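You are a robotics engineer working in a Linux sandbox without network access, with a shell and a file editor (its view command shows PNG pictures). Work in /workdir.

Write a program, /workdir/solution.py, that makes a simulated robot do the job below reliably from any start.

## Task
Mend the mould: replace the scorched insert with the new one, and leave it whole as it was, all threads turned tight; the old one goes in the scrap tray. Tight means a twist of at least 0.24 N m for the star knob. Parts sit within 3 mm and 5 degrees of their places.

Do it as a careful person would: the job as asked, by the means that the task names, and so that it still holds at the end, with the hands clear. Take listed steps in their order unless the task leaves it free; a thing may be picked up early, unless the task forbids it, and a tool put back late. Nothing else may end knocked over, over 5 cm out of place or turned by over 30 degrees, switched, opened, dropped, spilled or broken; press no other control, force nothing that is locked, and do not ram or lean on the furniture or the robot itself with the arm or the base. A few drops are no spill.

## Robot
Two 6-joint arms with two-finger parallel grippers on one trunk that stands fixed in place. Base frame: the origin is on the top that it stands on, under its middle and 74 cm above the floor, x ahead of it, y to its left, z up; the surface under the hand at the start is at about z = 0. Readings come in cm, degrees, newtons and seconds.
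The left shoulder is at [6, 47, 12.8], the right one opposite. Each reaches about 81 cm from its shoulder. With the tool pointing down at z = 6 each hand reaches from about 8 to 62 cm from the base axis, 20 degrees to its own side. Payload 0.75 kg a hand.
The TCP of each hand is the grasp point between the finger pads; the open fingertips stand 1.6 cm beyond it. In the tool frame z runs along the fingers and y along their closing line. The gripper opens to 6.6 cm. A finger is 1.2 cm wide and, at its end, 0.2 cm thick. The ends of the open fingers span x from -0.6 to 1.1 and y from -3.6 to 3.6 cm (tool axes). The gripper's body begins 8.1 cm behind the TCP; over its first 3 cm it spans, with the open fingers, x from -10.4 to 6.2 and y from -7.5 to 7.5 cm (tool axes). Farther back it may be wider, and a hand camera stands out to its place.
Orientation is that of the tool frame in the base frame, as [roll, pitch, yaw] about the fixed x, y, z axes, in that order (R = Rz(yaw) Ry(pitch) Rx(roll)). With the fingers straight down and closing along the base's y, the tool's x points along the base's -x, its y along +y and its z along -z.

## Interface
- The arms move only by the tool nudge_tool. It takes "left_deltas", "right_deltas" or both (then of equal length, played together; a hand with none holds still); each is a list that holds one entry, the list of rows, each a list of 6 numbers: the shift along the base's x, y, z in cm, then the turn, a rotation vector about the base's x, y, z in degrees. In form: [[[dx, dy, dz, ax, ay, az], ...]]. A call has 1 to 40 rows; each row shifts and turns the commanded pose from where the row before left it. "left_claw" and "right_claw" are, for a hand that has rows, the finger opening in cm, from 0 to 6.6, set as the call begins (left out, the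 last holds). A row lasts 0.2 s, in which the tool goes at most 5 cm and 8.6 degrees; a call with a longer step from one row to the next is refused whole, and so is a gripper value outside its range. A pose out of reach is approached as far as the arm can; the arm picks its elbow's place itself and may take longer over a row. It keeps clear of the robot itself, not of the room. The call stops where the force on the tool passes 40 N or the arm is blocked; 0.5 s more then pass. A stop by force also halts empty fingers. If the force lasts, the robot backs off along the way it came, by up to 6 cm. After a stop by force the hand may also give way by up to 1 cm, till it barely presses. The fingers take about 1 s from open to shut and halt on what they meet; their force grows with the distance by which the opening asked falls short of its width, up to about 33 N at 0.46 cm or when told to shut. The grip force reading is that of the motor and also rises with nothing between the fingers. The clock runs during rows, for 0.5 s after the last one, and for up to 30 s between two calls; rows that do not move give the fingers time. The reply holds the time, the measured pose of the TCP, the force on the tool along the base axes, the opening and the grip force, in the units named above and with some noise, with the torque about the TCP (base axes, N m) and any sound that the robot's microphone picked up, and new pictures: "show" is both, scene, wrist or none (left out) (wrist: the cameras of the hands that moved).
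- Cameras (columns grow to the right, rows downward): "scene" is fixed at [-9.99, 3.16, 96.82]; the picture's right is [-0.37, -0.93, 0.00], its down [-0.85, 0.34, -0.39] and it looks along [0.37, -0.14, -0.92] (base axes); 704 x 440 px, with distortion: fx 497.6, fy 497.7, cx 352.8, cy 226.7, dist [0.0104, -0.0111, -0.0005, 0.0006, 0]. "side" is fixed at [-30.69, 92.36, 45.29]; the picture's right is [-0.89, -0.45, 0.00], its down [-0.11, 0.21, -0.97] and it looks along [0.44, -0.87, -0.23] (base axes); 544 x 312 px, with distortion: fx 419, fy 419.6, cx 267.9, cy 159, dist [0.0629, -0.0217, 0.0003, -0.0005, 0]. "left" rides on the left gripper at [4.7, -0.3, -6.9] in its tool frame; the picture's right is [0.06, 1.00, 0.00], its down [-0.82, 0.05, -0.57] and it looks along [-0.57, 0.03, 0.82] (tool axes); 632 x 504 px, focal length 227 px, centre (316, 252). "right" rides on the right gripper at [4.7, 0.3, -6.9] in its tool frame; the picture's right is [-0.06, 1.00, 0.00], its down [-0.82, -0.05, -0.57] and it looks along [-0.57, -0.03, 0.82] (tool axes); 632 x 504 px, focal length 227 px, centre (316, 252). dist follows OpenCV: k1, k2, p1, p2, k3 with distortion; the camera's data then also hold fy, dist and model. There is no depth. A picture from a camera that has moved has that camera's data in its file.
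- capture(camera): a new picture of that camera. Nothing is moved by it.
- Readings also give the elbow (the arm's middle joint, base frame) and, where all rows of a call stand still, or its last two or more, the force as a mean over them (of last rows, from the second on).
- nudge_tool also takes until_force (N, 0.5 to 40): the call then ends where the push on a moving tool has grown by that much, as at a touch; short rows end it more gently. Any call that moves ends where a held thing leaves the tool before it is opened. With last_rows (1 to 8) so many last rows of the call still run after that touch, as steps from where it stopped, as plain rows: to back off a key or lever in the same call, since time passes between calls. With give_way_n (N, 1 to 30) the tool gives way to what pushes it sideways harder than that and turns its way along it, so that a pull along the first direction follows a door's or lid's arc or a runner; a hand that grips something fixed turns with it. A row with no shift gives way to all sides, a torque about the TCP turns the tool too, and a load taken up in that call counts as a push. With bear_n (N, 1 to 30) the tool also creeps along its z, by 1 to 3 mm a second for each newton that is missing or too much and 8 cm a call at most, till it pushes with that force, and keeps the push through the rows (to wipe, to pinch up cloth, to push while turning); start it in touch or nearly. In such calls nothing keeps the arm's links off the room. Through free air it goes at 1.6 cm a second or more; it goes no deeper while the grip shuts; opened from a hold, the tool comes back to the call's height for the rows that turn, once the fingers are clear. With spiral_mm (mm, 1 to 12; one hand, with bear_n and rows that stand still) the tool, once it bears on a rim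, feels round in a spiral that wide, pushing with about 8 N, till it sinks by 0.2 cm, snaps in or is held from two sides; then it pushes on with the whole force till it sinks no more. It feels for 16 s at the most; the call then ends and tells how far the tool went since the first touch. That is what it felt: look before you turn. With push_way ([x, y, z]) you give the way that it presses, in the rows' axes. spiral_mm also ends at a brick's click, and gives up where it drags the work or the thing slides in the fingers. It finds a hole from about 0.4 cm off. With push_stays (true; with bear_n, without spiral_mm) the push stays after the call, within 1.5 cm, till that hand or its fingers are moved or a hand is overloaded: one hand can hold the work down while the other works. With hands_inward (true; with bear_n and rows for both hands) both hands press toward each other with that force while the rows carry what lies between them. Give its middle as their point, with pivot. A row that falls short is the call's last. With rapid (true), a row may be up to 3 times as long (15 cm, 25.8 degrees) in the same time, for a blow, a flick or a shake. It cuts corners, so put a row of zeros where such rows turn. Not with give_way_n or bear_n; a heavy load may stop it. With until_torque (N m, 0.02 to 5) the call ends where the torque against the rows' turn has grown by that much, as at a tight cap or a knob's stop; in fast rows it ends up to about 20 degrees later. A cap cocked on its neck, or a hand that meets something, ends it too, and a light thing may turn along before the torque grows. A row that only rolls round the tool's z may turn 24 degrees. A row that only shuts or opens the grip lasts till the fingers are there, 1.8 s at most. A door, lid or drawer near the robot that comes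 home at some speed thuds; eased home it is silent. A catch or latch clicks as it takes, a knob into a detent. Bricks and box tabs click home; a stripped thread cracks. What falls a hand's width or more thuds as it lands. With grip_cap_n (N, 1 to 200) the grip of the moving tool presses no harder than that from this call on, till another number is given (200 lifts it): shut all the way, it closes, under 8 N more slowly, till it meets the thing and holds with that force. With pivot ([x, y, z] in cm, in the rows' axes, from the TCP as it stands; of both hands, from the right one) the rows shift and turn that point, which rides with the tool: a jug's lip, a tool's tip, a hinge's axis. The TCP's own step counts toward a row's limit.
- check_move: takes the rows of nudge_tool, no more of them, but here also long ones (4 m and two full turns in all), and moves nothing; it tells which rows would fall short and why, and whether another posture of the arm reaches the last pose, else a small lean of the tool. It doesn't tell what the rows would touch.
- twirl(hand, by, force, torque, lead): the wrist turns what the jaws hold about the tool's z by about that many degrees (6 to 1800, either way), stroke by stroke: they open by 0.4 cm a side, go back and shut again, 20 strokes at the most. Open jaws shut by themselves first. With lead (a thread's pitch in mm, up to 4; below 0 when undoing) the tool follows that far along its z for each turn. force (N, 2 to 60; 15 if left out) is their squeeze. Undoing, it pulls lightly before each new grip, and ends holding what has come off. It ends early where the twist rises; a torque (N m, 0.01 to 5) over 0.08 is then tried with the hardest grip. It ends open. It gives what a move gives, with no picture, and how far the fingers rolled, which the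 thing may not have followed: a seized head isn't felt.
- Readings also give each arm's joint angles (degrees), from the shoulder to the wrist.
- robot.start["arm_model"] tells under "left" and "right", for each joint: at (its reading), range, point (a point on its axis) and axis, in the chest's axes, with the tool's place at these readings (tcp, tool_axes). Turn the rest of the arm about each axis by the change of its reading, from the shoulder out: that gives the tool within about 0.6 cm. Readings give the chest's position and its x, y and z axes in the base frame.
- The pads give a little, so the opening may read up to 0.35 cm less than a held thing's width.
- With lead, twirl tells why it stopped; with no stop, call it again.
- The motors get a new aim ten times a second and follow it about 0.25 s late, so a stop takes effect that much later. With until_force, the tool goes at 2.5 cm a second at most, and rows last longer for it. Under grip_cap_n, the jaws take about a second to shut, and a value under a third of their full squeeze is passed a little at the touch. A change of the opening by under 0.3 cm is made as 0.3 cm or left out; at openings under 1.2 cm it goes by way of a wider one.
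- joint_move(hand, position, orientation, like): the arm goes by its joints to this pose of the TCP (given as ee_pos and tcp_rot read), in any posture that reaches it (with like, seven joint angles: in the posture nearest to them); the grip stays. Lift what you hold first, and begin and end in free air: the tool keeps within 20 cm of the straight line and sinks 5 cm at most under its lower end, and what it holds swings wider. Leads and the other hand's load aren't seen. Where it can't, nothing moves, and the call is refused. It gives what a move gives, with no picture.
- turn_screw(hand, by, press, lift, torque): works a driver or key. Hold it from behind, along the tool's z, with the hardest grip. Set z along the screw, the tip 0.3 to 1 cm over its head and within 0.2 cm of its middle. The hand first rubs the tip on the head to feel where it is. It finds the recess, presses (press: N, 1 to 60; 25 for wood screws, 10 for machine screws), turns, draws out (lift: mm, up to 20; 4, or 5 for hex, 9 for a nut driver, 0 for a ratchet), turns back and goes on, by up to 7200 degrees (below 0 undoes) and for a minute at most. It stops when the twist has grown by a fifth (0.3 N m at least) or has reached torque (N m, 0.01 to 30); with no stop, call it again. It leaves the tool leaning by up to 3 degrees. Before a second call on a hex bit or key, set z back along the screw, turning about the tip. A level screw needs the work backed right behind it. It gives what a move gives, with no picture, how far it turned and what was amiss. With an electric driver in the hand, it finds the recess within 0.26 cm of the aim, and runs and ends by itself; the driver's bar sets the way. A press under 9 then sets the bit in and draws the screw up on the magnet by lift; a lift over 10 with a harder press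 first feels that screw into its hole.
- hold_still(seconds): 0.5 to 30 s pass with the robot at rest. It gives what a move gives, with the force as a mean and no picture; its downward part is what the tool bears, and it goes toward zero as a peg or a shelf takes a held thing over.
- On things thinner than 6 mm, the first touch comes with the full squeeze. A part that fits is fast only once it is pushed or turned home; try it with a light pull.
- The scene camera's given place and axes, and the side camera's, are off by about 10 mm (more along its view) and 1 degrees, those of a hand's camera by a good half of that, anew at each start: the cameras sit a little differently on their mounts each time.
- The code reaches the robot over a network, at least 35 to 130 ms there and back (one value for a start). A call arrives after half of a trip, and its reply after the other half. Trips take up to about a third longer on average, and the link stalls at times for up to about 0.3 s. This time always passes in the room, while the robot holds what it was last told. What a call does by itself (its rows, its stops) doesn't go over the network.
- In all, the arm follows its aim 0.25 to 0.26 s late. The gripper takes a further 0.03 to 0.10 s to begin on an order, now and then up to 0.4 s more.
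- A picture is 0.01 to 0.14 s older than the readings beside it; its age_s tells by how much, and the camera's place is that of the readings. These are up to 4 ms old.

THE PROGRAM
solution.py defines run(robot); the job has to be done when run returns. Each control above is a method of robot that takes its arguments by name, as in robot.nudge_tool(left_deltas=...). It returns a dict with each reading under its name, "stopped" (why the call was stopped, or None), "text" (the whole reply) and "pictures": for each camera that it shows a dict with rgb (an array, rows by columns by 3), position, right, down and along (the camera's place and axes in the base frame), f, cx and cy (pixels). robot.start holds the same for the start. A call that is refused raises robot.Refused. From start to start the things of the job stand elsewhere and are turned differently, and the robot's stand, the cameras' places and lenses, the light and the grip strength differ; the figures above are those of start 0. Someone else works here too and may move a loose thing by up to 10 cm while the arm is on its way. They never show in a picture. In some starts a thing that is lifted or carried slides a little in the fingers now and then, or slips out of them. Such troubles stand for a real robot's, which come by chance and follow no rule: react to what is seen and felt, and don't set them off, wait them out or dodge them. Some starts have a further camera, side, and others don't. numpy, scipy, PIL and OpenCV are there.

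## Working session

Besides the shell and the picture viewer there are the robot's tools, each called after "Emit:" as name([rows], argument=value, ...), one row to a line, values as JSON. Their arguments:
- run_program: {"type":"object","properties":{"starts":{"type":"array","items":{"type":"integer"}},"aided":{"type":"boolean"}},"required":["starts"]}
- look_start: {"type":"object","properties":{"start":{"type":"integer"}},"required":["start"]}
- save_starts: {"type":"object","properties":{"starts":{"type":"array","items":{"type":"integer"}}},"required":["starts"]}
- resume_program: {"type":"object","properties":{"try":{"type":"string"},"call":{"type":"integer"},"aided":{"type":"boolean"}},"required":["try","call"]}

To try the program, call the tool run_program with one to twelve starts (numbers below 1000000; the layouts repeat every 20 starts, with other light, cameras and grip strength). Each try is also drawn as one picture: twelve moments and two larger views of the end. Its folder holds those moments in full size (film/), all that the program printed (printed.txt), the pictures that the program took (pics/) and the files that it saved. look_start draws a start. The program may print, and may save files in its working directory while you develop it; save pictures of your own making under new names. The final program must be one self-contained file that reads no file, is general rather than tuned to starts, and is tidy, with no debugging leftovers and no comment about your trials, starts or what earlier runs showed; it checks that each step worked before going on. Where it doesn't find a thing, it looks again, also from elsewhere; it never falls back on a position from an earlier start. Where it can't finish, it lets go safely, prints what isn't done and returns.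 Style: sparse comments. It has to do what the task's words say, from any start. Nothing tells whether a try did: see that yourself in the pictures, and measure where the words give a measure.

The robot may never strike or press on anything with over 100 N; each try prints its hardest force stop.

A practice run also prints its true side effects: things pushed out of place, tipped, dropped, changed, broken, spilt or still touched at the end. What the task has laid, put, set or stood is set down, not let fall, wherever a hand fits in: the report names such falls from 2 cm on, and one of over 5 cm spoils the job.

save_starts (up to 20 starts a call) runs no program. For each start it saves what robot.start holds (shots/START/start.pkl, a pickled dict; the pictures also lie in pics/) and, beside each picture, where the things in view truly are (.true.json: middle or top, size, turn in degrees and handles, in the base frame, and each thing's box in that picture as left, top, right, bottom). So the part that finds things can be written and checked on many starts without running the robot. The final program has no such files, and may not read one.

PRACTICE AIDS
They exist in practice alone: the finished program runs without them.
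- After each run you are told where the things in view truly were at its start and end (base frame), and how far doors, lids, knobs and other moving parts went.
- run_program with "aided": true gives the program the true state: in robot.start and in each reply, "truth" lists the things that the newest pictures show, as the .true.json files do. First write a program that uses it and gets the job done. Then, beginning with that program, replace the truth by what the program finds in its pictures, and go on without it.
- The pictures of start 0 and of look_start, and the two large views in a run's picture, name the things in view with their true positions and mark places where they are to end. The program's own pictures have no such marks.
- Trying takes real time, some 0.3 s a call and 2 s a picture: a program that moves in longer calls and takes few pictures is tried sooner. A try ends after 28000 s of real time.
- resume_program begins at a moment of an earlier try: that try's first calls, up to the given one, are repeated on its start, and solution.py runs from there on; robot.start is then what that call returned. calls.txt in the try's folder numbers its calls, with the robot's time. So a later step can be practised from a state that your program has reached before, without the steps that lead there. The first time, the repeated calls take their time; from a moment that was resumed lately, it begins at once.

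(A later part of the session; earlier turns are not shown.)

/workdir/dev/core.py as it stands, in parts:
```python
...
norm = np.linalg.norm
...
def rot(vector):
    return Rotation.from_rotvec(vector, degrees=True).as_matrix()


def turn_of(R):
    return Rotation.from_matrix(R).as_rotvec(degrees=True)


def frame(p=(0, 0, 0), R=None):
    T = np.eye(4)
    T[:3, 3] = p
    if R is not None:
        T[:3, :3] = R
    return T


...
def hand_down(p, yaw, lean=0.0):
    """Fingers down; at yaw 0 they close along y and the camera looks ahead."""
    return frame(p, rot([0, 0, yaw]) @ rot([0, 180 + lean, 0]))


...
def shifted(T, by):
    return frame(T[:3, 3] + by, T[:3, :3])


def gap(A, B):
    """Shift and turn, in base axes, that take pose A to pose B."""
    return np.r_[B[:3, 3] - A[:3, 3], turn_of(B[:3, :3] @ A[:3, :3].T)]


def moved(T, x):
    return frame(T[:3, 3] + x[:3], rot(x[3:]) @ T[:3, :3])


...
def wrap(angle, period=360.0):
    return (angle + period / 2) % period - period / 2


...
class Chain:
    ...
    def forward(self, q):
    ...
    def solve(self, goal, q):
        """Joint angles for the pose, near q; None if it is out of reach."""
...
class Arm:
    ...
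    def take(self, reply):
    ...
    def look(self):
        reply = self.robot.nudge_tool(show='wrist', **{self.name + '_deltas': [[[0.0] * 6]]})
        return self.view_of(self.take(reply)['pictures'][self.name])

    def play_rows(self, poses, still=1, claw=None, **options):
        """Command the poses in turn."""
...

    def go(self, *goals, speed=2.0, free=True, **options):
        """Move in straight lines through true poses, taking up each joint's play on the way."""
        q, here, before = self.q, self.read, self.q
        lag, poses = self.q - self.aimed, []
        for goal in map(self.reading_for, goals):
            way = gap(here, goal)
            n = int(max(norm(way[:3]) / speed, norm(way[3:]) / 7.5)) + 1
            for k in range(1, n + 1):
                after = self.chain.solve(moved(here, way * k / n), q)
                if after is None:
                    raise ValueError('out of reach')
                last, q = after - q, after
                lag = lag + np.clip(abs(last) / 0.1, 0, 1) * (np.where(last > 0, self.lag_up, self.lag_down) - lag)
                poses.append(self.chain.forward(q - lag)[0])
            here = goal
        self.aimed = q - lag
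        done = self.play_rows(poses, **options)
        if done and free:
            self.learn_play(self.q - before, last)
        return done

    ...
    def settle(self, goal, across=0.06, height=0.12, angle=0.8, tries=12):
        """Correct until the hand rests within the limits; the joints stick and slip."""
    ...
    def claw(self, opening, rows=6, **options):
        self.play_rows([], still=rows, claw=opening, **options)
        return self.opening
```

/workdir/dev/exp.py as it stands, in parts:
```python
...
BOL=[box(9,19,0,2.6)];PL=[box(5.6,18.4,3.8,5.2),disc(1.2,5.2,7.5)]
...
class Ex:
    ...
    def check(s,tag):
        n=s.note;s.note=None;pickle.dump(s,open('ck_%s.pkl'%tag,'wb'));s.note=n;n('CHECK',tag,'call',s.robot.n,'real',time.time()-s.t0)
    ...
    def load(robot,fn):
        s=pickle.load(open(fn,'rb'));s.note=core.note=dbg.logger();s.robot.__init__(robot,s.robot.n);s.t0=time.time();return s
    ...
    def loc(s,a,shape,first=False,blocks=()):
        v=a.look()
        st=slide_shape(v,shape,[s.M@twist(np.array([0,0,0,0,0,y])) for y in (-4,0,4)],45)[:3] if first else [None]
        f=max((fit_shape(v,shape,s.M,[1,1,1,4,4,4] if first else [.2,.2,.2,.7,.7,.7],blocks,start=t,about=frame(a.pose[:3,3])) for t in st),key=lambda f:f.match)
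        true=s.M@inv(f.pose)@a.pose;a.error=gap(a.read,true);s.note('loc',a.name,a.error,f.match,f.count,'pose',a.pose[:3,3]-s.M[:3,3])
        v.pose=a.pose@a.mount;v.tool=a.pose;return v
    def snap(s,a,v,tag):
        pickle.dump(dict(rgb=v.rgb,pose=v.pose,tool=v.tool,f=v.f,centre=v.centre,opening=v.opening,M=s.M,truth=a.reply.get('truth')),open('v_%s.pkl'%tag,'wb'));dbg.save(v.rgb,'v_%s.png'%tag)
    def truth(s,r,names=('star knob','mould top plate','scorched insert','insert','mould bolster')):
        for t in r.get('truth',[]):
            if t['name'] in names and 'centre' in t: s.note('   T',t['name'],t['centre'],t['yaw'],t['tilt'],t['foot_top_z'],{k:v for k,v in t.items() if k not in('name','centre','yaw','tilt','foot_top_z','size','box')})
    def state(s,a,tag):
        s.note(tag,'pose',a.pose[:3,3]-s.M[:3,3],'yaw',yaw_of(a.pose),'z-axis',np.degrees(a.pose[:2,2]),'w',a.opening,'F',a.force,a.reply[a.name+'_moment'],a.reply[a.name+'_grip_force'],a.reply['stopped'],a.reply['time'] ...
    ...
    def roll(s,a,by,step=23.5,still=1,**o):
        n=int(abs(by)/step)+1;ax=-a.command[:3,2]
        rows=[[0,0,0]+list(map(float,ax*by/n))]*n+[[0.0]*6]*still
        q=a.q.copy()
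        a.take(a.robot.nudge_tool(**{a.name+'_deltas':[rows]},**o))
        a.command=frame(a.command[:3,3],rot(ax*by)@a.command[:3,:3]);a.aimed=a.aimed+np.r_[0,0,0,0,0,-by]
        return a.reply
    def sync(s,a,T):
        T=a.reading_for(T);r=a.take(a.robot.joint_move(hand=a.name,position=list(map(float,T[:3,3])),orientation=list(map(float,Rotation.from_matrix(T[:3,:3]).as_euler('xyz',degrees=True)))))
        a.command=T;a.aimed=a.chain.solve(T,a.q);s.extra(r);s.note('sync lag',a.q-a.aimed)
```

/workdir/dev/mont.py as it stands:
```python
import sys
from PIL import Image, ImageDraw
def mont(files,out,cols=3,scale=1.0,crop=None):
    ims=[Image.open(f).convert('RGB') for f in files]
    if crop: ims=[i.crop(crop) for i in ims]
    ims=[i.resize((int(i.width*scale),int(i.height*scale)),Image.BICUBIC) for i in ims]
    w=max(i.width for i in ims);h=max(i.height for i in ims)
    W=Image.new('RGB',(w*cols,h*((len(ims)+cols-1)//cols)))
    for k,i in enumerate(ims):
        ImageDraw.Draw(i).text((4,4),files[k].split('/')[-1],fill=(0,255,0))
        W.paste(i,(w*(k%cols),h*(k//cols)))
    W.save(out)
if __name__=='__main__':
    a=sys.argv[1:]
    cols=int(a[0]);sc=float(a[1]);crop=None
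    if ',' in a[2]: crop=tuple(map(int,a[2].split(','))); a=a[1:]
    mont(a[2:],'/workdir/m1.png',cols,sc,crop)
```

View /workdir/runs/008_start0/film.png

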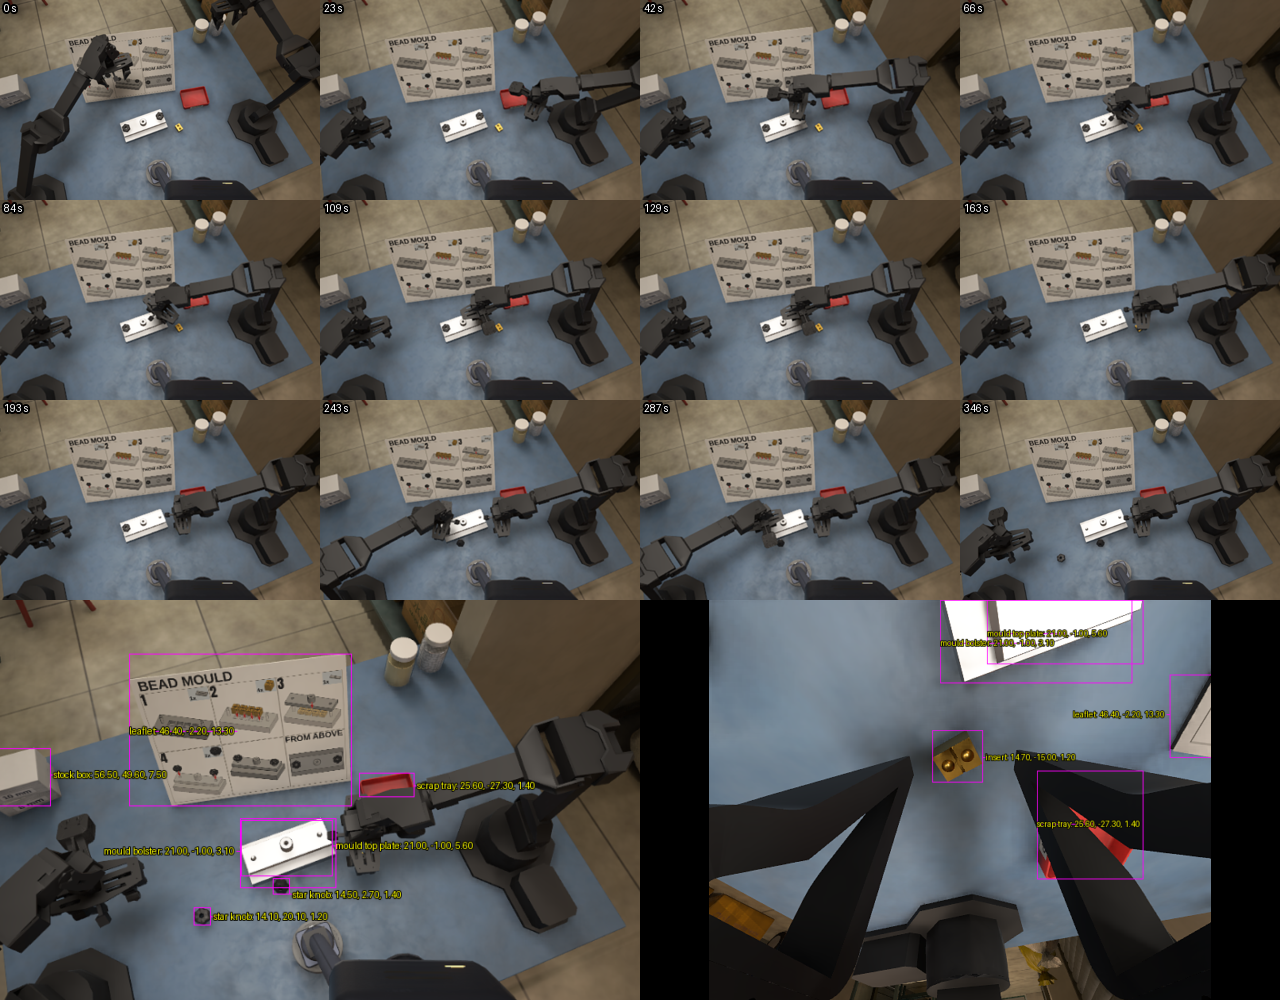

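```bash
cd /workdir; python3 - <<'EOF'
import pickle,numpy as np
s=pickle.load(open('shots/0/start.pkl','rb'))
for k in('left','right'):
    print(k,s['arm_model'][k]['range'],s['arm_model'][k]['axis'][-1],s['arm_model'][k]['tool_axes'])
EOF
python3 - <<'EOF'
import re
p='/workdir/dev/core.py';t=open(p).read()
old=t[t.index("        for goal in map(self.reading_for, goals):"):t.index("                if after is None:")]
new='''        for goal in map(self.reading_for, goals):
            end = self.reach(goal, q)
            if end is None:
                raise ValueError('out of reach')
            roll = np.array([0, 0, end[5] - q[5]])
            way = gap(here, goal @ frame(R=rot(-roll)))
            n = int(max(norm(way[:3]) / speed, (norm(way[3:]) + norm(roll)) / 7.5)) + 1
            for k in range(1, n + 1):
                after = self.chain.solve(moved(here, way * k / n) @ frame(R=rot(roll * k / n)), q)
'''
t=t.replace(old,new)
t=t.replace('''    def go(self,''','''    def reach(self, read, q):
        """Joint angles within their ranges for this reading, or None."""
        way = gap(self.chain.forward(q)[0], read)
        roll = turn_of(self.chain.forward(q)[0][:3, :3].T @ read[:3, :3])[2]
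        q = self.chain.solve(read, q + [0, 0, 0, 0, 0, roll])
        if q is None:
            return None
        q = np.r_[q[:5], wrap(q[5])]
        return q if ((q > self.chain.limits[:, 0] + 2) & (q < self.chain.limits[:, 1] - 2)).all() else None

    def go(self,''')
open(p,'w').write(t)
EOF
cat > solution.py <<'EOF'
import sys;sys.path.insert(0,'/workdir/dev')
from exp import *
def down(E,a,step,n,limit):
    for i in range(n):
        a.play_rows([shifted(a.command,[0,0,-step])],still=2);E.state(a,'down %.2f'%(a.command[2,3]-a.read[2,3]))
        if a.force[2]>limit: break
def run(robot):
    E=Ex.load(robot,'/workdir/runs/008_start0/ck_knobsoff.pkl');M=E.M[:3,3]
    a=E.R
    a.take(robot.start)
    E.sync(a,hand_down([18,-30,20],0))
    a.claw(6.6)
    a=E.L;a.claw(6.6)
    a.go(hand_down(M+[0,0,15],-90));E.snap(a,E.loc(a,BOL+PL,True),'pl15')
    a.go(hand_down(M+[0,0,9.5],-90));E.snap(a,E.loc(a,BOL+PL),'pl9')
    a.settle(hand_down(M+[0,0,7.5],-90));E.loc(a,BOL+PL)
    a.settle(hand_down(M+[0,0,5.6],-90));E.snap(a,E.loc(a,BOL+PL),'pl5');E.state(a,'before')
    a.claw(0,rows=1,grip_cap_n=200);E.state(a,'grip');E.snap(a,a.look(),'plgrip');E.truth(a.reply)
    for j in range(14):
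        a.play_rows([shifted(a.command,[0,0,.3])],still=2);E.state(a,'lift %.2f'%(a.command[2,3]-a.read[2,3]))
        if a.force[2]<-20: break
    E.snap(a,a.look(),'pllift');E.truth(a.reply)
    a.go(hand_down(M+[0,0,11],-90));E.snap(a,a.look(),'plup');E.truth(a.reply);E.state(a,'up')
    p=np.array([24,22,0])
    a.go(hand_down(p+[0,0,10],-90));a.go(hand_down(p+[0,0,3],-90));a.settle(hand_down(p+[0,0,3],-90),.2,.2);E.snap(a,a.look(),'plover');E.truth(a.reply)
    down(E,a,.25,20,7);a.claw(6.6);E.state(a,'open');a.go(hand_down(p+[0,0,10],-90));E.snap(a,a.look(),'pltable');E.truth(a.reply)
    a.go(hand_down([18,33,18],0))
    E.check('plateoff')
    a=E.R
    for tag,pos,yaw in [('o1',[-3,0,16],0),('o2',[0,-3,14],90),('o3',[0,-1.4,9],90),('o4',[0,-1.4,6],90),('o5',[0,0,9],0)]:
        a.go(hand_down(M+pos,yaw));v=E.loc(a,BOL,tag=='o1');E.snap(a,v,tag)
    E.truth(a.reply)
    a.go(hand_down(M+[-4,0,16],0),hand_down(M+[2,0,16],0,-25));E.snap(a,a.look(),'leaf')
    E.check('looked')
EOF
```

```text
left [[-175.0, 175.0], [-104.0, 70.0], [0.0, 0.0], [2.0, 178.0], [-175.0, 175.0], [-105.0, 126.0], [-175.0, 175.0]] [0.0079, -0.011, 0.9999] [[-1.0, 0.0004, 0.0071], [0.0005, 0.9999, 0.011], [-0.0071, 0.011, -0.9999]]
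right [[-175.0, 175.0], [-104.0, 70.0], [0.0, 0.0], [2.0, 178.0], [-175.0, 175.0], [-105.0, 126.0], [-175.0, 175.0]] [-0.0121, -0.0033, -0.9999] [[-0.9999, -0.0013, 0.0113], [-0.0013, 1.0, -0.0033], [-0.0113, -0.0033, -0.9999]]
```

Emit:
resume_program(try="008_start0", call=210, aided=true)

```text
start 0: the program crashed; ended at 424 s after 49 calls; force stops 0; side effects: none; picture: runs/009_start0/film.png
truly, at the start (base frame, cm): insert middle [14.7, -15.0, 1.2], turned 101.0 degrees; mould top plate middle [21.0, -1.0, 5.6], turned -90.0 degrees; star knob middle [21.0, 6.4, 6.3], turned -90.0 degrees; star knob middle [21.0, -8.4, 6.3], turned -90.0 degrees; scrap tray top [25.6, -27.3, 0.4], turned -100.0 degrees; leaflet middle [46.4, -2.2, 13.3], turned -102.0 degrees; mould bolster middle [21.0, -1.0, 3.1], turned -90.0 degrees; stock jar middle [56.8, -44.0, 5.5], turned 130.0 degrees; stock jar middle [58.0, -54.0, 5.5], turned 90.0 degrees; scrap tray middle [25.6, -27.3, 1.4], turned -100.0 degrees
truly, at the end (base frame, cm): insert middle [21.0, 3.2, 2.6], turned -90.0 degrees; insert middle [21.0, 0.4, 2.6], turned -90.0 degrees; insert middle [14.7, -15.0, 1.2], turned 101.0 degrees; insert middle [21.0, -5.2, 2.6], turned -90.0 degrees; mould top plate middle [24.1, 21.7, 1.8], turned -90.0 degrees; star knob middle [14.1, 20.1, 1.2], turned 82.0 degrees; star knob middle [15.1, 3.2, 1.4], turned 53.0 degrees; scorched insert middle [21.0, -2.4, 2.6], turned -90.0 degrees; scrap tray top [25.6, -27.3, 0.4], turned -100.0 degrees; scrap tray middle [25.6, -27.3, 1.4], turned -100.0 degrees; mould bolster middle [21.0, -1.0, 3.1], turned -90.0 degrees; stock box middle [56.5, 49.6, 7.5], turned -92.0 degrees; stock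 jar middle [56.8, -44.0, 5.5], turned 130.0 degrees
Traceback (most recent call last):
  File "solution.py", line 31, in run
    a.go(hand_down(M+pos,yaw));v=E.loc(a,BOL,tag=='o1');E.snap(a,v,tag)
                                 ~~~~~^^^^^^^^^^^^^^^^^
  File "/workdir/dev/exp.py", line 27, in loc
    f=max((fit_shape(v,shape,s.M,[1,1,1,4,4,4] if first else [.2,.2,.2,.7,.7,.7],blocks,start=t,about=frame(a.pose[:3,3])) for t in st),key=lambda f:f.match)
ValueError: max() iterable argument is empty
```

```bash
cd /workdir; cat runs/009_start0/log.txt | cut -c1-200
```

```text
   
sync lag [ 0.12  1.18 -0.17 -0.12 -0.05 -0.4 ]
loc left [-0.29  0.16  0.07 -0.62  0.47  1.55] 0.43 341 pose [-0.14  0.04 13.71]
loc left [-0.16  0.17  0.05 -0.68  1.    1.73] 0.42 309 pose [ 0.15 -0.06  9.52]
settle left [-0.15  0.06 -2.02 -0.1  -0.39  0.08]
settle left [ 0.03 -0.03  0.23  0.2  -0.29 -0.02]
settle left [-0.02 -0.02  0.02 -0.2   0.2  -0.12]
loc left [-0.14  0.15  0.05 -0.69  1.15  1.74] 0.42 287 pose [ 0.04 -0.01  7.48]
settle left [-0.04  0.01 -1.88 -0.2   0.16 -0.13]
settle left [-0.02  0.1   0.03  0.22  0.07  0.56]
settle left [ 0.05  0.01  0.05 -0.1  -0.14 -0.14]
loc left [-0.12  0.15  0.04 -0.57  1.15  1.8 ] 0.44 273 pose [-0.02  0.01  5.54]
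before pose [-0.02  0.01  5.54] yaw -89.81 z-axis [-0.14  0.22] w 6.56 F [ 0.68 -3.64 -0.07] [-0.13, -0.12, -0.04] 0.10 None 369.90
grip pose [-0.01  0.04  5.54] yaw -89.61 z-axis [-0.15  0.32] w 5.56 F [ 0.8  -3.27 -0.03] [-0.24, 0.03, 0.0] 32.90 None 371.80
   T insert [14.7, -15.0, 1.2] 101.00 0 [0.0, 2.4] {}
   T mould top plate [21.0, -1.1, 5.6] -90.00 0 [3.8, 7.5] {}
   T star knob [14.1, 20.1, 1.2] 82.00 0 [0.0, 2.3] {}
   T star knob [15.1, 3.2, 1.4] 53.00 59 [-1.1, 3.8] {}
   T mould bolster [21.0, -1.1, 3.1] -90.00 0 [0.0, 6.1] {}
lift 1.79 pose [-0.01  0.1   5.52] yaw -89.61 z-axis [-0.15  0.42] w 5.56 F [ 0.34 -2.19 -4.64] [-0.2, -0.06, 0.06] 32.60 None 374.10
lift 2.04 pose [-0.04  0.1   5.57] yaw -89.61 z-axis [-0.15  0.52] w 5.56 F [ 0.23 -3.18 -8.52] [-0.17, -0.06, -0.02] 32.60 None 375.30
lift 2.14 pose [-0.05  0.11  5.77] yaw -89.61 z-axis [-0.25  0.62] w 5.56 F [-0.04 -2.61 -9.48] [-0.12, -0.11, 0.02] 32.90 None 376.50
lift 2.29 pose [-0.03  0.11  5.92] yaw -89.72 z-axis [-0.25  0.82] w 5.56 F [  0.09  -3.68 -10.83] [-0.14, -0.09, 0.02] 32.80 None 377.70
lift 2.44 pose [-0.04  0.12  6.07] yaw -89.72 z-axis [-0.25  0.92] w 5.56 F [  0.43  -3.98 -11.05] [-0.12, -0.09, -0.01] 32.60 None 378.90
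lift 2.58 pose [-0.04  0.13  6.23] yaw -89.72 z-axis [-0.35  1.02] w 5.56 F [  0.71  -4.6  -11.01] [-0.14, -0.08, -0.04] 32.20 None 380.20
lift 2.64 pose [-0.05  0.11  6.47] yaw -89.62 z-axis [-0.45  1.22] w 5.56 F [  0.3   -6.15 -11.97] [-0.08, -0.09, 0.04] 32.60 None 381.40
lift 2.83 pose [-0.07  0.1   6.58] yaw -89.51 z-axis [-0.56  1.22] w 5.56 F [  1.01  -6.88 -12.06] [-0.1, -0.17, 0.08] 33.10 None 382.60
lift 2.99 pose [-0.08  0.09  6.72] yaw -89.51 z-axis [-0.56  1.22] w 5.56 F [  1.13  -7.24 -12.63] [-0.12, -0.16, 0.07] 32.80 None 383.80
lift 3.06 pose [-0.08  0.08  6.95] yaw -89.51 z-axis [-0.66  1.42] w 5.56 F [  1.1   -7.15 -11.94] [-0.14, -0.1, 0.09] 32.60 None 385.00
lift 3.07 pose [-0.09  0.12  7.24] yaw -89.51 z-axis [-0.76  1.52] w 5.56 F [  0.72  -5.94 -11.24] [-0.16, -0.08, 0.07] 32.80 None 386.30
lift 3.20 pose [-0.07  0.1   7.41] yaw -89.51 z-axis [-0.76  1.62] w 5.56 F [  0.56  -5.81 -11.31] [-0.17, -0.08, 0.06] 33.40 None 387.50
lift 3.21 pose [-0.11  0.22  7.7 ] yaw -89.61 z-axis [-0.96  2.01] w 5.56 F [ 0.5  -3.43 -8.72] [-0.22, -0.05, 0.01] 33.10 None 388.70
lift 3.42 pose [-0.13  0.22  7.79] yaw -89.61 z-axis [-0.96  2.01] w 5.56 F [  0.22  -5.65 -10.82] [-0.13, -0.12, 0.05] 33.20 None 389.90
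   T insert [14.7, -15.0, 1.2] 101.00 0 [0.0, 2.4] {}
   T mould top plate [20.9, -1.0, 7.9] -90.00 6 [5.0, 10.7] {}
   T star knob [14.1, 20.1, 1.2] 82.00 0 [0.0, 2.3] {}
   T star knob [15.1, 3.2, 1.4] 53.00 59 [-1.1, 3.8] {}
   T mould bolster [21.0, -1.0, 3.1] -90.00 0 [0.0, 6.1] {}
   T insert [14.7, -15.0, 1.2] 101.00 0 [0.0, 2.4] {}
   T mould top plate [20.9, -1.0, 9.9] -90.00 5 [7.2, 12.6] {}
   T star knob [14.1, 20.1, 1.2] 82.00 0 [0.0, 2.3] {}
   T star knob [15.1, 3.2, 1.4] 53.00 59 [-1.1, 3.8] {}
   T mould bolster [21.0, -1.0, 3.1] -90.00 0 [0.0, 6.1] {}
up pose [-0.12  0.27  9.85] yaw -90.02 z-axis [-0.54  1.31] w 5.56 F [ 0.65 -1.89 -9.29] [-0.19, -0.01, 0.05] 32.80 None 393.10
settle left [ 0.03 -0.16  0.48 -0.21 -0.34  0.11]
settle left [-0.05  0.04 -0.33  0.18  0.16 -0.4 ]
settle left [-0.02 -0.05  0.03 -0.22 -0.04 -0.09]
   T insert [21.0, 3.2, 2.6] -90.00 0 [1.4, 3.8] {}
   T insert [21.0, 0.4, 2.6] -90.00 0 [1.4, 3.8] {}
   T insert [14.7, -15.0, 1.2] 101.00 0 [0.0, 2.4] {}
   T insert [21.0, -5.2, 2.6] -90.00 0 [1.4, 3.8] {}
   T mould top plate [24.0, 21.7, 3.0] -89.00 4 [0.5, 5.5] {}
   T star knob [14.1, 20.1, 1.2] 82.00 0 [0.0, 2.3] {}
   T star knob [15.1, 3.2, 1.4] 53.00 59 [-1.1, 3.8] {}
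   T scorched insert [21.0, -2.4, 2.6] -90.00 0 [1.4, 3.8] {}
   T mould bolster [21.0, -1.0, 3.1] -90.00 0 [0.0, 6.1] {}
down 0.10 pose [ 3.   23.07  2.7 ] yaw -90.01 z-axis [-0.04  0.21] w 5.56 F [ 0.35 -0.75 -0.49] [0.18, 0.09, 0.0] 32.70 None 402.50
down 0.12 pose [ 3.04 23.01  2.43] yaw -90.01 z-axis [-0.04  0.21] w 5.56 F [-0.02  1.04  0.91] [-0.13, 0.13, -0.03] 32.70 None 403.70
down -0.01 pose [ 3.06 22.91  2.31] yaw -90.10 z-axis [ 0.06 -0.09] w 5.56 F [0.44 1.05 2.02] [-0.12, 0.16, -0.05] 32.80 None 404.90
down -0.06 pose [ 3.08 22.91  2.11] yaw -90.10 z-axis [ 0.16 -0.09] w 5.56 F [0.97 0.35 2.56] [-0.15, 0.15, -0.04] 32.80 None 406.20
down -0.08 pose [ 3.09 22.92  1.88] yaw -90.10 z-axis [ 0.16 -0.19] w 5.56 F [0.54 0.04 2.14] [-0.14, 0.18, -0.03] 33.40 None 407.40
down -0.23 pose [ 3.07 22.92  1.78] yaw -90.10 z-axis [ 0.16 -0.09] w 5.56 F [ 0.55  2.03 14.01] [0.28, 0.69, -0.04] 33.10 None 408.60
open pose [ 3.21 22.9   1.69] yaw -90.10 z-axis [ 0.36 -0.09] w 6.52 F [ 2.66  1.9  10.76] [0.0, 0.3, -0.01] 0.00 None 410.60
   T insert [21.0, 3.2, 2.6] -90.00 0 [1.4, 3.8] {}
   T insert [21.0, 0.4, 2.6] -90.00 0 [1.4, 3.8] {}
   T insert [14.7, -15.0, 1.2] 101.00 0 [0.0, 2.4] {}
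   T insert [21.0, -5.2, 2.6] -90.00 0 [1.4, 3.8] {}
   T mould top plate [24.1, 21.7, 1.8] -90.00 0 [0.0, 3.7] {}
   T star knob [14.1, 20.1, 1.2] 82.00 0 [0.0, 2.3] {}
   T star knob [15.1, 3.2, 1.4] 53.00 59 [-1.1, 3.8] {}
   T scorched insert [21.0, -2.4, 2.6] -90.00 0 [1.4, 3.8] {}
   T mould bolster [21.0, -1.0, 3.1] -90.00 0 [0.0, 6.1] {}
CHECK plateoff call 257 real 65.30
```

```bash
cd /workdir; ls runs/009_start0 runs/009_start0/pics | tr '\n' ' '; tail -4 runs/009_start0/calls.txt; cd runs/009_start0; python3 ../../dev/mont.py 3 0.9 v_pl9.png v_plgrip.png v_pllift.png v_plup.png v_pltable.png $(ls pics/*right.png | tail -1)
```

```text
runs/009_start0: calls.txt ck_plateoff.pkl film film.png log.txt pics printed.txt solution.py v_pl15.pkl v_pl15.png v_pl5.pkl v_pl5.png v_pl9.pkl v_pl9.png v_plgrip.pkl v_plgrip.png v_pllift.pkl v_pllift.png v_plover.pkl v_plover.png v_pltable.pkl v_pltable.png v_plup.pkl v_plup.png  runs/009_start0/pics: 256_left.json 256_left.png 258_left.json 258_left.png 261_left.json 261_left.png 264_left.json 264_left.png 267_left.json 267_left.png 283_left.json 283_left.png 285_left.json 285_left.png 290_left.json 290_left.png 300_left.json 300_left.png 303_right.json 303_right.png 256 413.3 s nudge_tool
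257 421.4 s nudge_tool
258 422.9 s nudge_tool
259 423.8 s nudge_tool
```

View /workdir/m1.png

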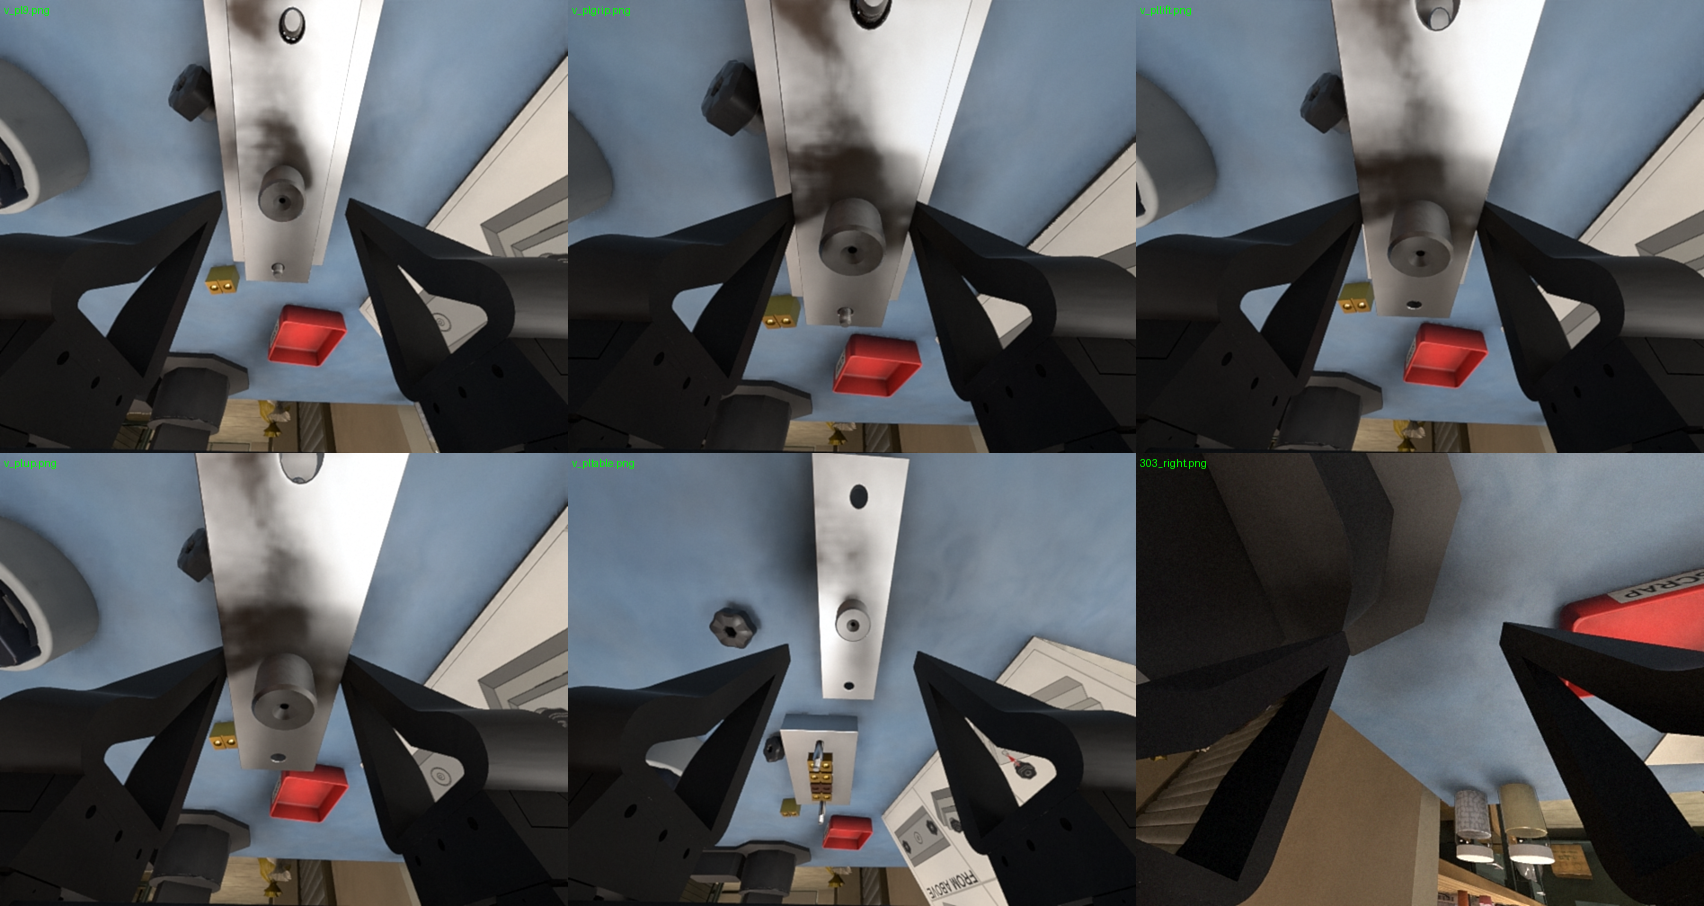

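```bash
cd /workdir; cat runs/009_start0/pics/303_right.json; cat runs/009_start0/calls.txt | sed -n '209,214p'; python3 - <<'EOF'
import sys;sys.path.insert(0,'dev')
from exp import *
E=pickle.load(open('runs/009_start0/ck_plateoff.pkl','rb'))
a=E.R
print(a.read,a.command,a.q,a.aimed,a.error,a.lag_up,a.lag_down,a.reply['text'],sep='\n')
EOF
```

```text
{"position": [8.99, -36.54, 17.63], "right": [0.5217, 0.8488, -0.0856], "down": [0.6464, -0.3278, 0.689], "along": [0.5567, -0.4149, -0.7197], "f": 227.1, "cx": 316.0, "cy": 252.0, "age_s": 0.141}209 342.4 s nudge_tool
210 345.0 s nudge_tool
211 348.8 s joint_move
212 350.8 s nudge_tool
213 352.8 s nudge_tool
214 360.1 s nudge_tool
[[ -1.     0.02   0.03  17.96]
 [  0.02   1.    -0.01 -29.65]
 [ -0.03  -0.01  -1.    19.43]
 [  0.     0.     0.     1.  ]]
[[ -1.     0.03   0.03  17.83]
 [  0.03   1.    -0.   -29.77]
 [ -0.03  -0.    -1.    19.76]
 [  0.     0.     0.     1.  ]]
[ 57.09 -28.11 123.21  -1.76  84.78  58.51]
[ 57.14 -29.12 123.28  -1.69  84.84  58.89]
[ 0.17 -0.23  0.24  0.03  2.    1.67]
[ -21.35  158.86 -416.35  -28.62  230.03 1690.38]
[ -21.02  162.09 -415.63  -28.43  230.55 1690.77]
time: 350.8
left_ee_pos: [18.05, 30.05, 18.44]
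left_tcp_rot: [-179.7, 0.9, 178.1]
left_contact_force: [0.9, -2.2, -0.8]
left_mean force: [1.13, -2.98, -2.17]
left_moment: [-0.05, -0.07, 0.0]
left_gripper_width: 5.04
left_grip_force: 0.1
left_joint angles: [55.0, -28.9, 0.0, 125.6, -0.5, 82.5, 53.2]
left_elbow: [0.69, 54.61, 42.0]
right_ee_pos: [17.96, -29.65, 19.43]
right_tcp_rot: [-179.2, 1.6, 178.7]
right_contact_force: [2.2, 4.7, 1.0]
right_mean force: [2.32, 4.7, 1.88]
right_moment: [0.11, -0.14, 0.0]
right_gripper_width: 6.6
right_grip_force: 0.0
right_joint angles: [57.1, -28.1, 0.0, 123.2, -1.7, 84.8, 58.6]
right_elbow: [1.2, -54.41, 42.1]
right joints allow a turn about the tool's z of: [110.0, -230.0]
chest position: [0.01, 0.02, 12.79]
chest axes: [[1.0, 0.0, 0.0], [0.0, 1.0, 0.0], [0.0, 0.0, 1.0]]
```

```bash
cd /workdir; python3 - <<'EOF'
p='/workdir/dev/core.py';t=open(p).read()
t=t.replace("roll = np.array([0, 0, end[5] - q[5]])","roll = np.array([0, 0, (q[5] - end[5]) * self.side])")
t=t.replace("        way = gap(self.chain.forward(q)[0], read)\n","")
t=t.replace("q + [0, 0, 0, 0, 0, roll])","q - [0, 0, 0, 0, 0, roll * self.side])")
open(p,'w').write(t)
p='/workdir/dev/exp.py';t=open(p).read()
t=t.replace("np.r_[0,0,0,0,0,-by]","np.r_[0,0,0,0,0,by*a.side]")
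open(p,'w').write(t)
EOF
cat > solution.py <<'EOF'
import sys;sys.path.insert(0,'/workdir/dev')
from exp import *
def down(E,a,step,n,limit):
    for i in range(n):
        a.play_rows([shifted(a.command,[0,0,-step])],still=2);E.state(a,'down %.2f'%(a.command[2,3]-a.read[2,3]))
        if a.force[2]>limit: break
def run(robot):
    E=Ex.load(robot,'/workdir/runs/009_start0/ck_plateoff.pkl');M=E.M[:3,3]
    a=E.R
    a.lag_up,a.lag_down=-a.play/2,a.play/2
    for tag,pos,yaw in [('o1',[-3,0,16],0),('o2',[0,-3,14],90),('o3',[0,-1.4,9],90),('o4',[0,-1.4,6],90),('o5',[0,0,9],0)]:
        a.go(hand_down(M+pos,yaw));v=E.loc(a,BOL,tag=='o1');E.snap(a,v,tag)
    E.truth(a.reply)
    a.go(hand_down(M+[-4,0,16],0),hand_down(M+[2,0,16],0,-25));E.snap(a,a.look(),'leaf')
    a.go(hand_down(M+[0,-1.4,9],90));E.loc(a,BOL);a.claw(4.6)
    a.settle(hand_down(M+[0,-1.4,6],90));E.loc(a,BOL)
    a.settle(hand_down(M+[0,-1.4,4.35],90));E.snap(a,E.loc(a,BOL),'g0');E.state(a,'before')
    a.claw(0,rows=1,grip_cap_n=25);E.state(a,'grip');E.snap(a,a.look(),'g1')
    for z in (4.7,5.1,5.5,6,7):
        a.go(hand_down(M+[0,-1.4,z],90));E.state(a,'lift')
    E.snap(a,E.loc(a,BOL),'g2');E.truth(a.reply,['scorched insert'])
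    a.go(hand_down(M+[0,-1.4,9.5],90));E.snap(a,E.loc(a,BOL),'g3');E.truth(a.reply,['scorched insert'])
    p=np.array([25.6,-27.3,0])
    a.go(hand_down(p+[0,0,9],90));E.snap(a,a.look(),'t0');a.settle(hand_down(p+[0,0,4.2],90),.2,.2);down(E,a,.25,12,7);a.claw(4.5);a.go(hand_down(p+[0,0,9],90));E.snap(a,a.look(),'t1');E.truth(a.reply,['scorched insert'])
    for tag,pos,yaw in [('e1',[0,-1.4,9],90),('e2',[0,-1.4,5.5],90),('e3',[0,-1.4,7],0)]:
        a.go(hand_down(M+[0,-1.4,9],yaw),hand_down(M+pos,yaw));v=E.loc(a,BOL);E.snap(a,v,tag)
    a.go(hand_down(M+[0,-1.4,10],90))
    E.check('empty')
EOF
```

```text
(no output)
```

Emit:
resume_program(try="009_start0", call=257, aided=true)

```text
start 0: the program ran to its end; ended at 504 s after 50 calls; force stops 0; side effects: none; picture: runs/010_start0/film.png
truly, at the start (base frame, cm): insert middle [14.7, -15.0, 1.2], turned 101.0 degrees; mould top plate middle [21.0, -1.0, 5.6], turned -90.0 degrees; star knob middle [21.0, 6.4, 6.3], turned -90.0 degrees; star knob middle [21.0, -8.4, 6.3], turned -90.0 degrees; scrap tray top [25.6, -27.3, 0.4], turned -100.0 degrees; leaflet middle [46.4, -2.2, 13.3], turned -102.0 degrees; mould bolster middle [21.0, -1.0, 3.1], turned -90.0 degrees; stock jar middle [56.8, -44.0, 5.5], turned 130.0 degrees; stock jar middle [58.0, -54.0, 5.5], turned 90.0 degrees; scrap tray middle [25.6, -27.3, 1.4], turned -100.0 degrees
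truly, at the end (base frame, cm): insert middle [21.0, 3.2, 2.6], turned -90.0 degrees; insert middle [21.0, 0.4, 2.6], turned -90.0 degrees; insert middle [14.7, -15.0, 1.2], turned 101.0 degrees; insert middle [21.0, -5.2, 2.6], turned -90.0 degrees; mould top plate middle [24.1, 21.7, 1.8], turned -90.0 degrees; star knob middle [14.1, 20.1, 1.2], turned 82.0 degrees; star knob middle [15.1, 3.2, 1.4], turned 53.0 degrees; scorched insert middle [25.8, -27.0, 1.6], turned -90.0 degrees; scrap tray top [25.6, -27.3, 0.4], turned -100.0 degrees; mould bolster middle [21.0, -1.0, 3.1], turned -90.0 degrees; leaflet middle [46.4, -2.2, 13.3], turned -102.0 degrees; scrap tray middle [25.6, -27.3, 1.4], turned -100.0 degrees; stock box middle [56.5, 49.6, 7.5], turned -92.0 degrees
```

```bash
cd /workdir; cat runs/010_start0/log.txt | cut -c1-200; cd runs/010_start0; python3 ../../dev/mont.py 3 1.0 v_o2.png v_o4.png v_g1.png v_g2.png v_e2.png v_e3.png
```

```text
loc right [ 0.16 -0.36  0.27 -0.16  1.67  1.89] 0.51 227 pose [-3.19 -0.25 14.83]
loc right [ 0.15 -0.37  0.21  0.05  1.56  1.76] 0.61 186 pose [ 0.01 -3.06 13.92]
loc right [ 0.09 -0.34  0.22 -0.05  1.41  1.66] 0.53 147 pose [-0.16 -1.37  8.94]
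loc right [ 0.07 -0.29  0.22 -0.08  1.21  1.53] 0.52 123 pose [-0.02 -1.25  5.91]
loc right [ 0.04 -0.32  0.22  0.02  1.3   1.79] 0.62 141 pose [-0.12 -0.08  8.97]
   T insert [21.0, 3.2, 2.6] -90.00 0 [1.4, 3.8] {}
   T insert [21.0, 0.4, 2.6] -90.00 0 [1.4, 3.8] {}
   T insert [14.7, -15.0, 1.2] 101.00 0 [0.0, 2.4] {}
   T insert [21.0, -5.2, 2.6] -90.00 0 [1.4, 3.8] {}
   T mould top plate [24.1, 21.7, 1.8] -90.00 0 [0.0, 3.7] {}
   T star knob [14.1, 20.1, 1.2] 82.00 0 [0.0, 2.3] {}
   T star knob [15.1, 3.2, 1.4] 53.00 59 [-1.1, 3.8] {}
   T scorched insert [21.0, -2.4, 2.6] -90.00 0 [1.4, 3.8] {}
   T mould bolster [21.0, -1.0, 3.1] -90.00 0 [0.0, 6.1] {}
loc right [ 0.03 -0.32  0.22 -0.08  1.24  1.71] 0.53 146 pose [ 0.16 -1.33  9.08]
settle right [-0.13 -0.04 -3.01  0.2   0.17  0.09]
settle right [ 0.03  0.05  0.1   0.09  0.17 -0.01]
loc right [ 0.05 -0.33  0.24 -0.03  1.15  1.57] 0.48 102 pose [-0.02 -1.47  5.89]
settle right [ 0.02  0.07 -1.54  0.15  0.25  0.13]
settle right [ 0.03  0.06 -0.1  -0.06 -0.05 -0.37]
settle right [-0.01  0.01  0.08  0.05 -0.05  0.03]
loc right [ 0.03 -0.33  0.22  0.02  1.15  1.55] 0.47 95 pose [ 0.   -1.39  4.25]
before pose [ 0.   -1.39  4.25] yaw 89.95 z-axis [-0.05  0.  ] w 4.56 F [-2.6  -7.89  0.58] [-0.04, 0.05, -0.02] 0.00 None 457.00
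grip pose [ 0.02 -1.31  4.23] yaw 89.55 z-axis [-0.05  0.09] w 2.96 F [-2.15 -6.55  0.38] [-0.03, 0.05, -0.02] 22.50 None 458.70
lift pose [ 0.   -1.31  4.34] yaw 89.85 z-axis [-0.05 -0.1 ] w 2.96 F [ 0.5  3.6 -5.3] [0.25, -0.03, -0.08] 22.90 None 460.80
lift pose [-0.06 -1.34  4.93] yaw 89.85 z-axis [-0.05 -0.1 ] w 2.96 F [ 1.3  3.9 -8.1] [0.33, -0.11, -0.09] 22.30 None 461.80
lift pose [-0.01 -1.49  5.75] yaw 90.25 z-axis [0.05 0.01] w 2.96 F [ 0.6  4.3 -5.1] [0.19, -0.02, -0.01] 22.70 None 462.80
lift pose [-0.01 -1.55  6.07] yaw 90.15 z-axis [-0.25 -0.39] w 2.96 F [-0.8 -1.5 -5.5] [0.16, -0.09, 0.05] 22.90 None 463.80
lift pose [-0.05 -1.46  6.79] yaw 90.15 z-axis [-0.05 -0.19] w 2.96 F [ 0.  -0.9 -5. ] [0.15, 0.01, -0.02] 22.60 None 464.80
loc right [ 0.06 -0.34  0.22 -0.06  1.15  1.63] 0.53 75 pose [-0.02 -1.44  6.84]
   T scorched insert [21.0, -2.5, 5.2] -90.00 0 [4.0, 6.4] {}
loc right [ 0.06 -0.33  0.21  0.01  1.14  1.64] 0.56 86 pose [-0.01 -1.31  9.61]
   T scorched insert [21.0, -2.4, 8.0] -90.00 0 [6.8, 9.2] {}
settle right [-0.18 -0.09 -5.36 -0.99  0.86  0.08]
settle right [ 0.24 -0.1   0.39  0.61 -0.34  0.05]
settle right [-0.03 -0.   -0.45 -0.48  0.46  0.27]
settle right [ 0.01  0.04  0.04  0.11 -0.04  0.05]
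down 0.03 pose [  4.65 -26.21   3.99] yaw 90.04 z-axis [ 0.06 -0.01] w 2.96 F [-1.11 -1.45  1.14] [-0.08, 0.14, -0.07] 22.80 None 477.40
down -0.01 pose [  4.75 -26.13   3.78] yaw 90.14 z-axis [0.16 0.19] w 2.96 F [-0.15  0.59  1.88] [-0.19, 0.06, 0.02] 22.60 None 478.60
down -0.02 pose [  4.8  -26.1    3.54] yaw 90.14 z-axis [0.16 0.29] w 2.96 F [0.44 0.81 2.  ] [-0.14, 0.09, 0.02] 22.70 None 479.80
down -0.13 pose [  4.86 -26.05   3.4 ] yaw 90.14 z-axis [0.26 0.29] w 2.96 F [0.65 0.2  6.21] [-0.23, 0.22, 0.04] 22.90 None 481.00
down -0.35 pose [  4.88 -26.03   3.37] yaw 90.13 z-axis [0.36 0.49] w 2.96 F [-0.56 -0.05 12.79] [-0.36, 0.35, 0.08] 22.50 None 482.30
   T scorched insert [25.8, -27.0, 1.6] -90.00 0 [0.4, 2.8] {}
loc right [ 0.03 -0.33  0.23 -0.04  1.15  1.64] 0.51 116 pose [ 0.04 -1.55  8.55]
loc right [ 0.06 -0.3   0.24 -0.06  1.08  1.61] 0.49 99 pose [ 0.01 -1.19  5.49]
loc right [ 0.01 -0.32  0.23  0.    1.17  1.67] 0.62 127 pose [-0.06 -1.3   6.94]
CHECK empty call 307 real 65.03
```

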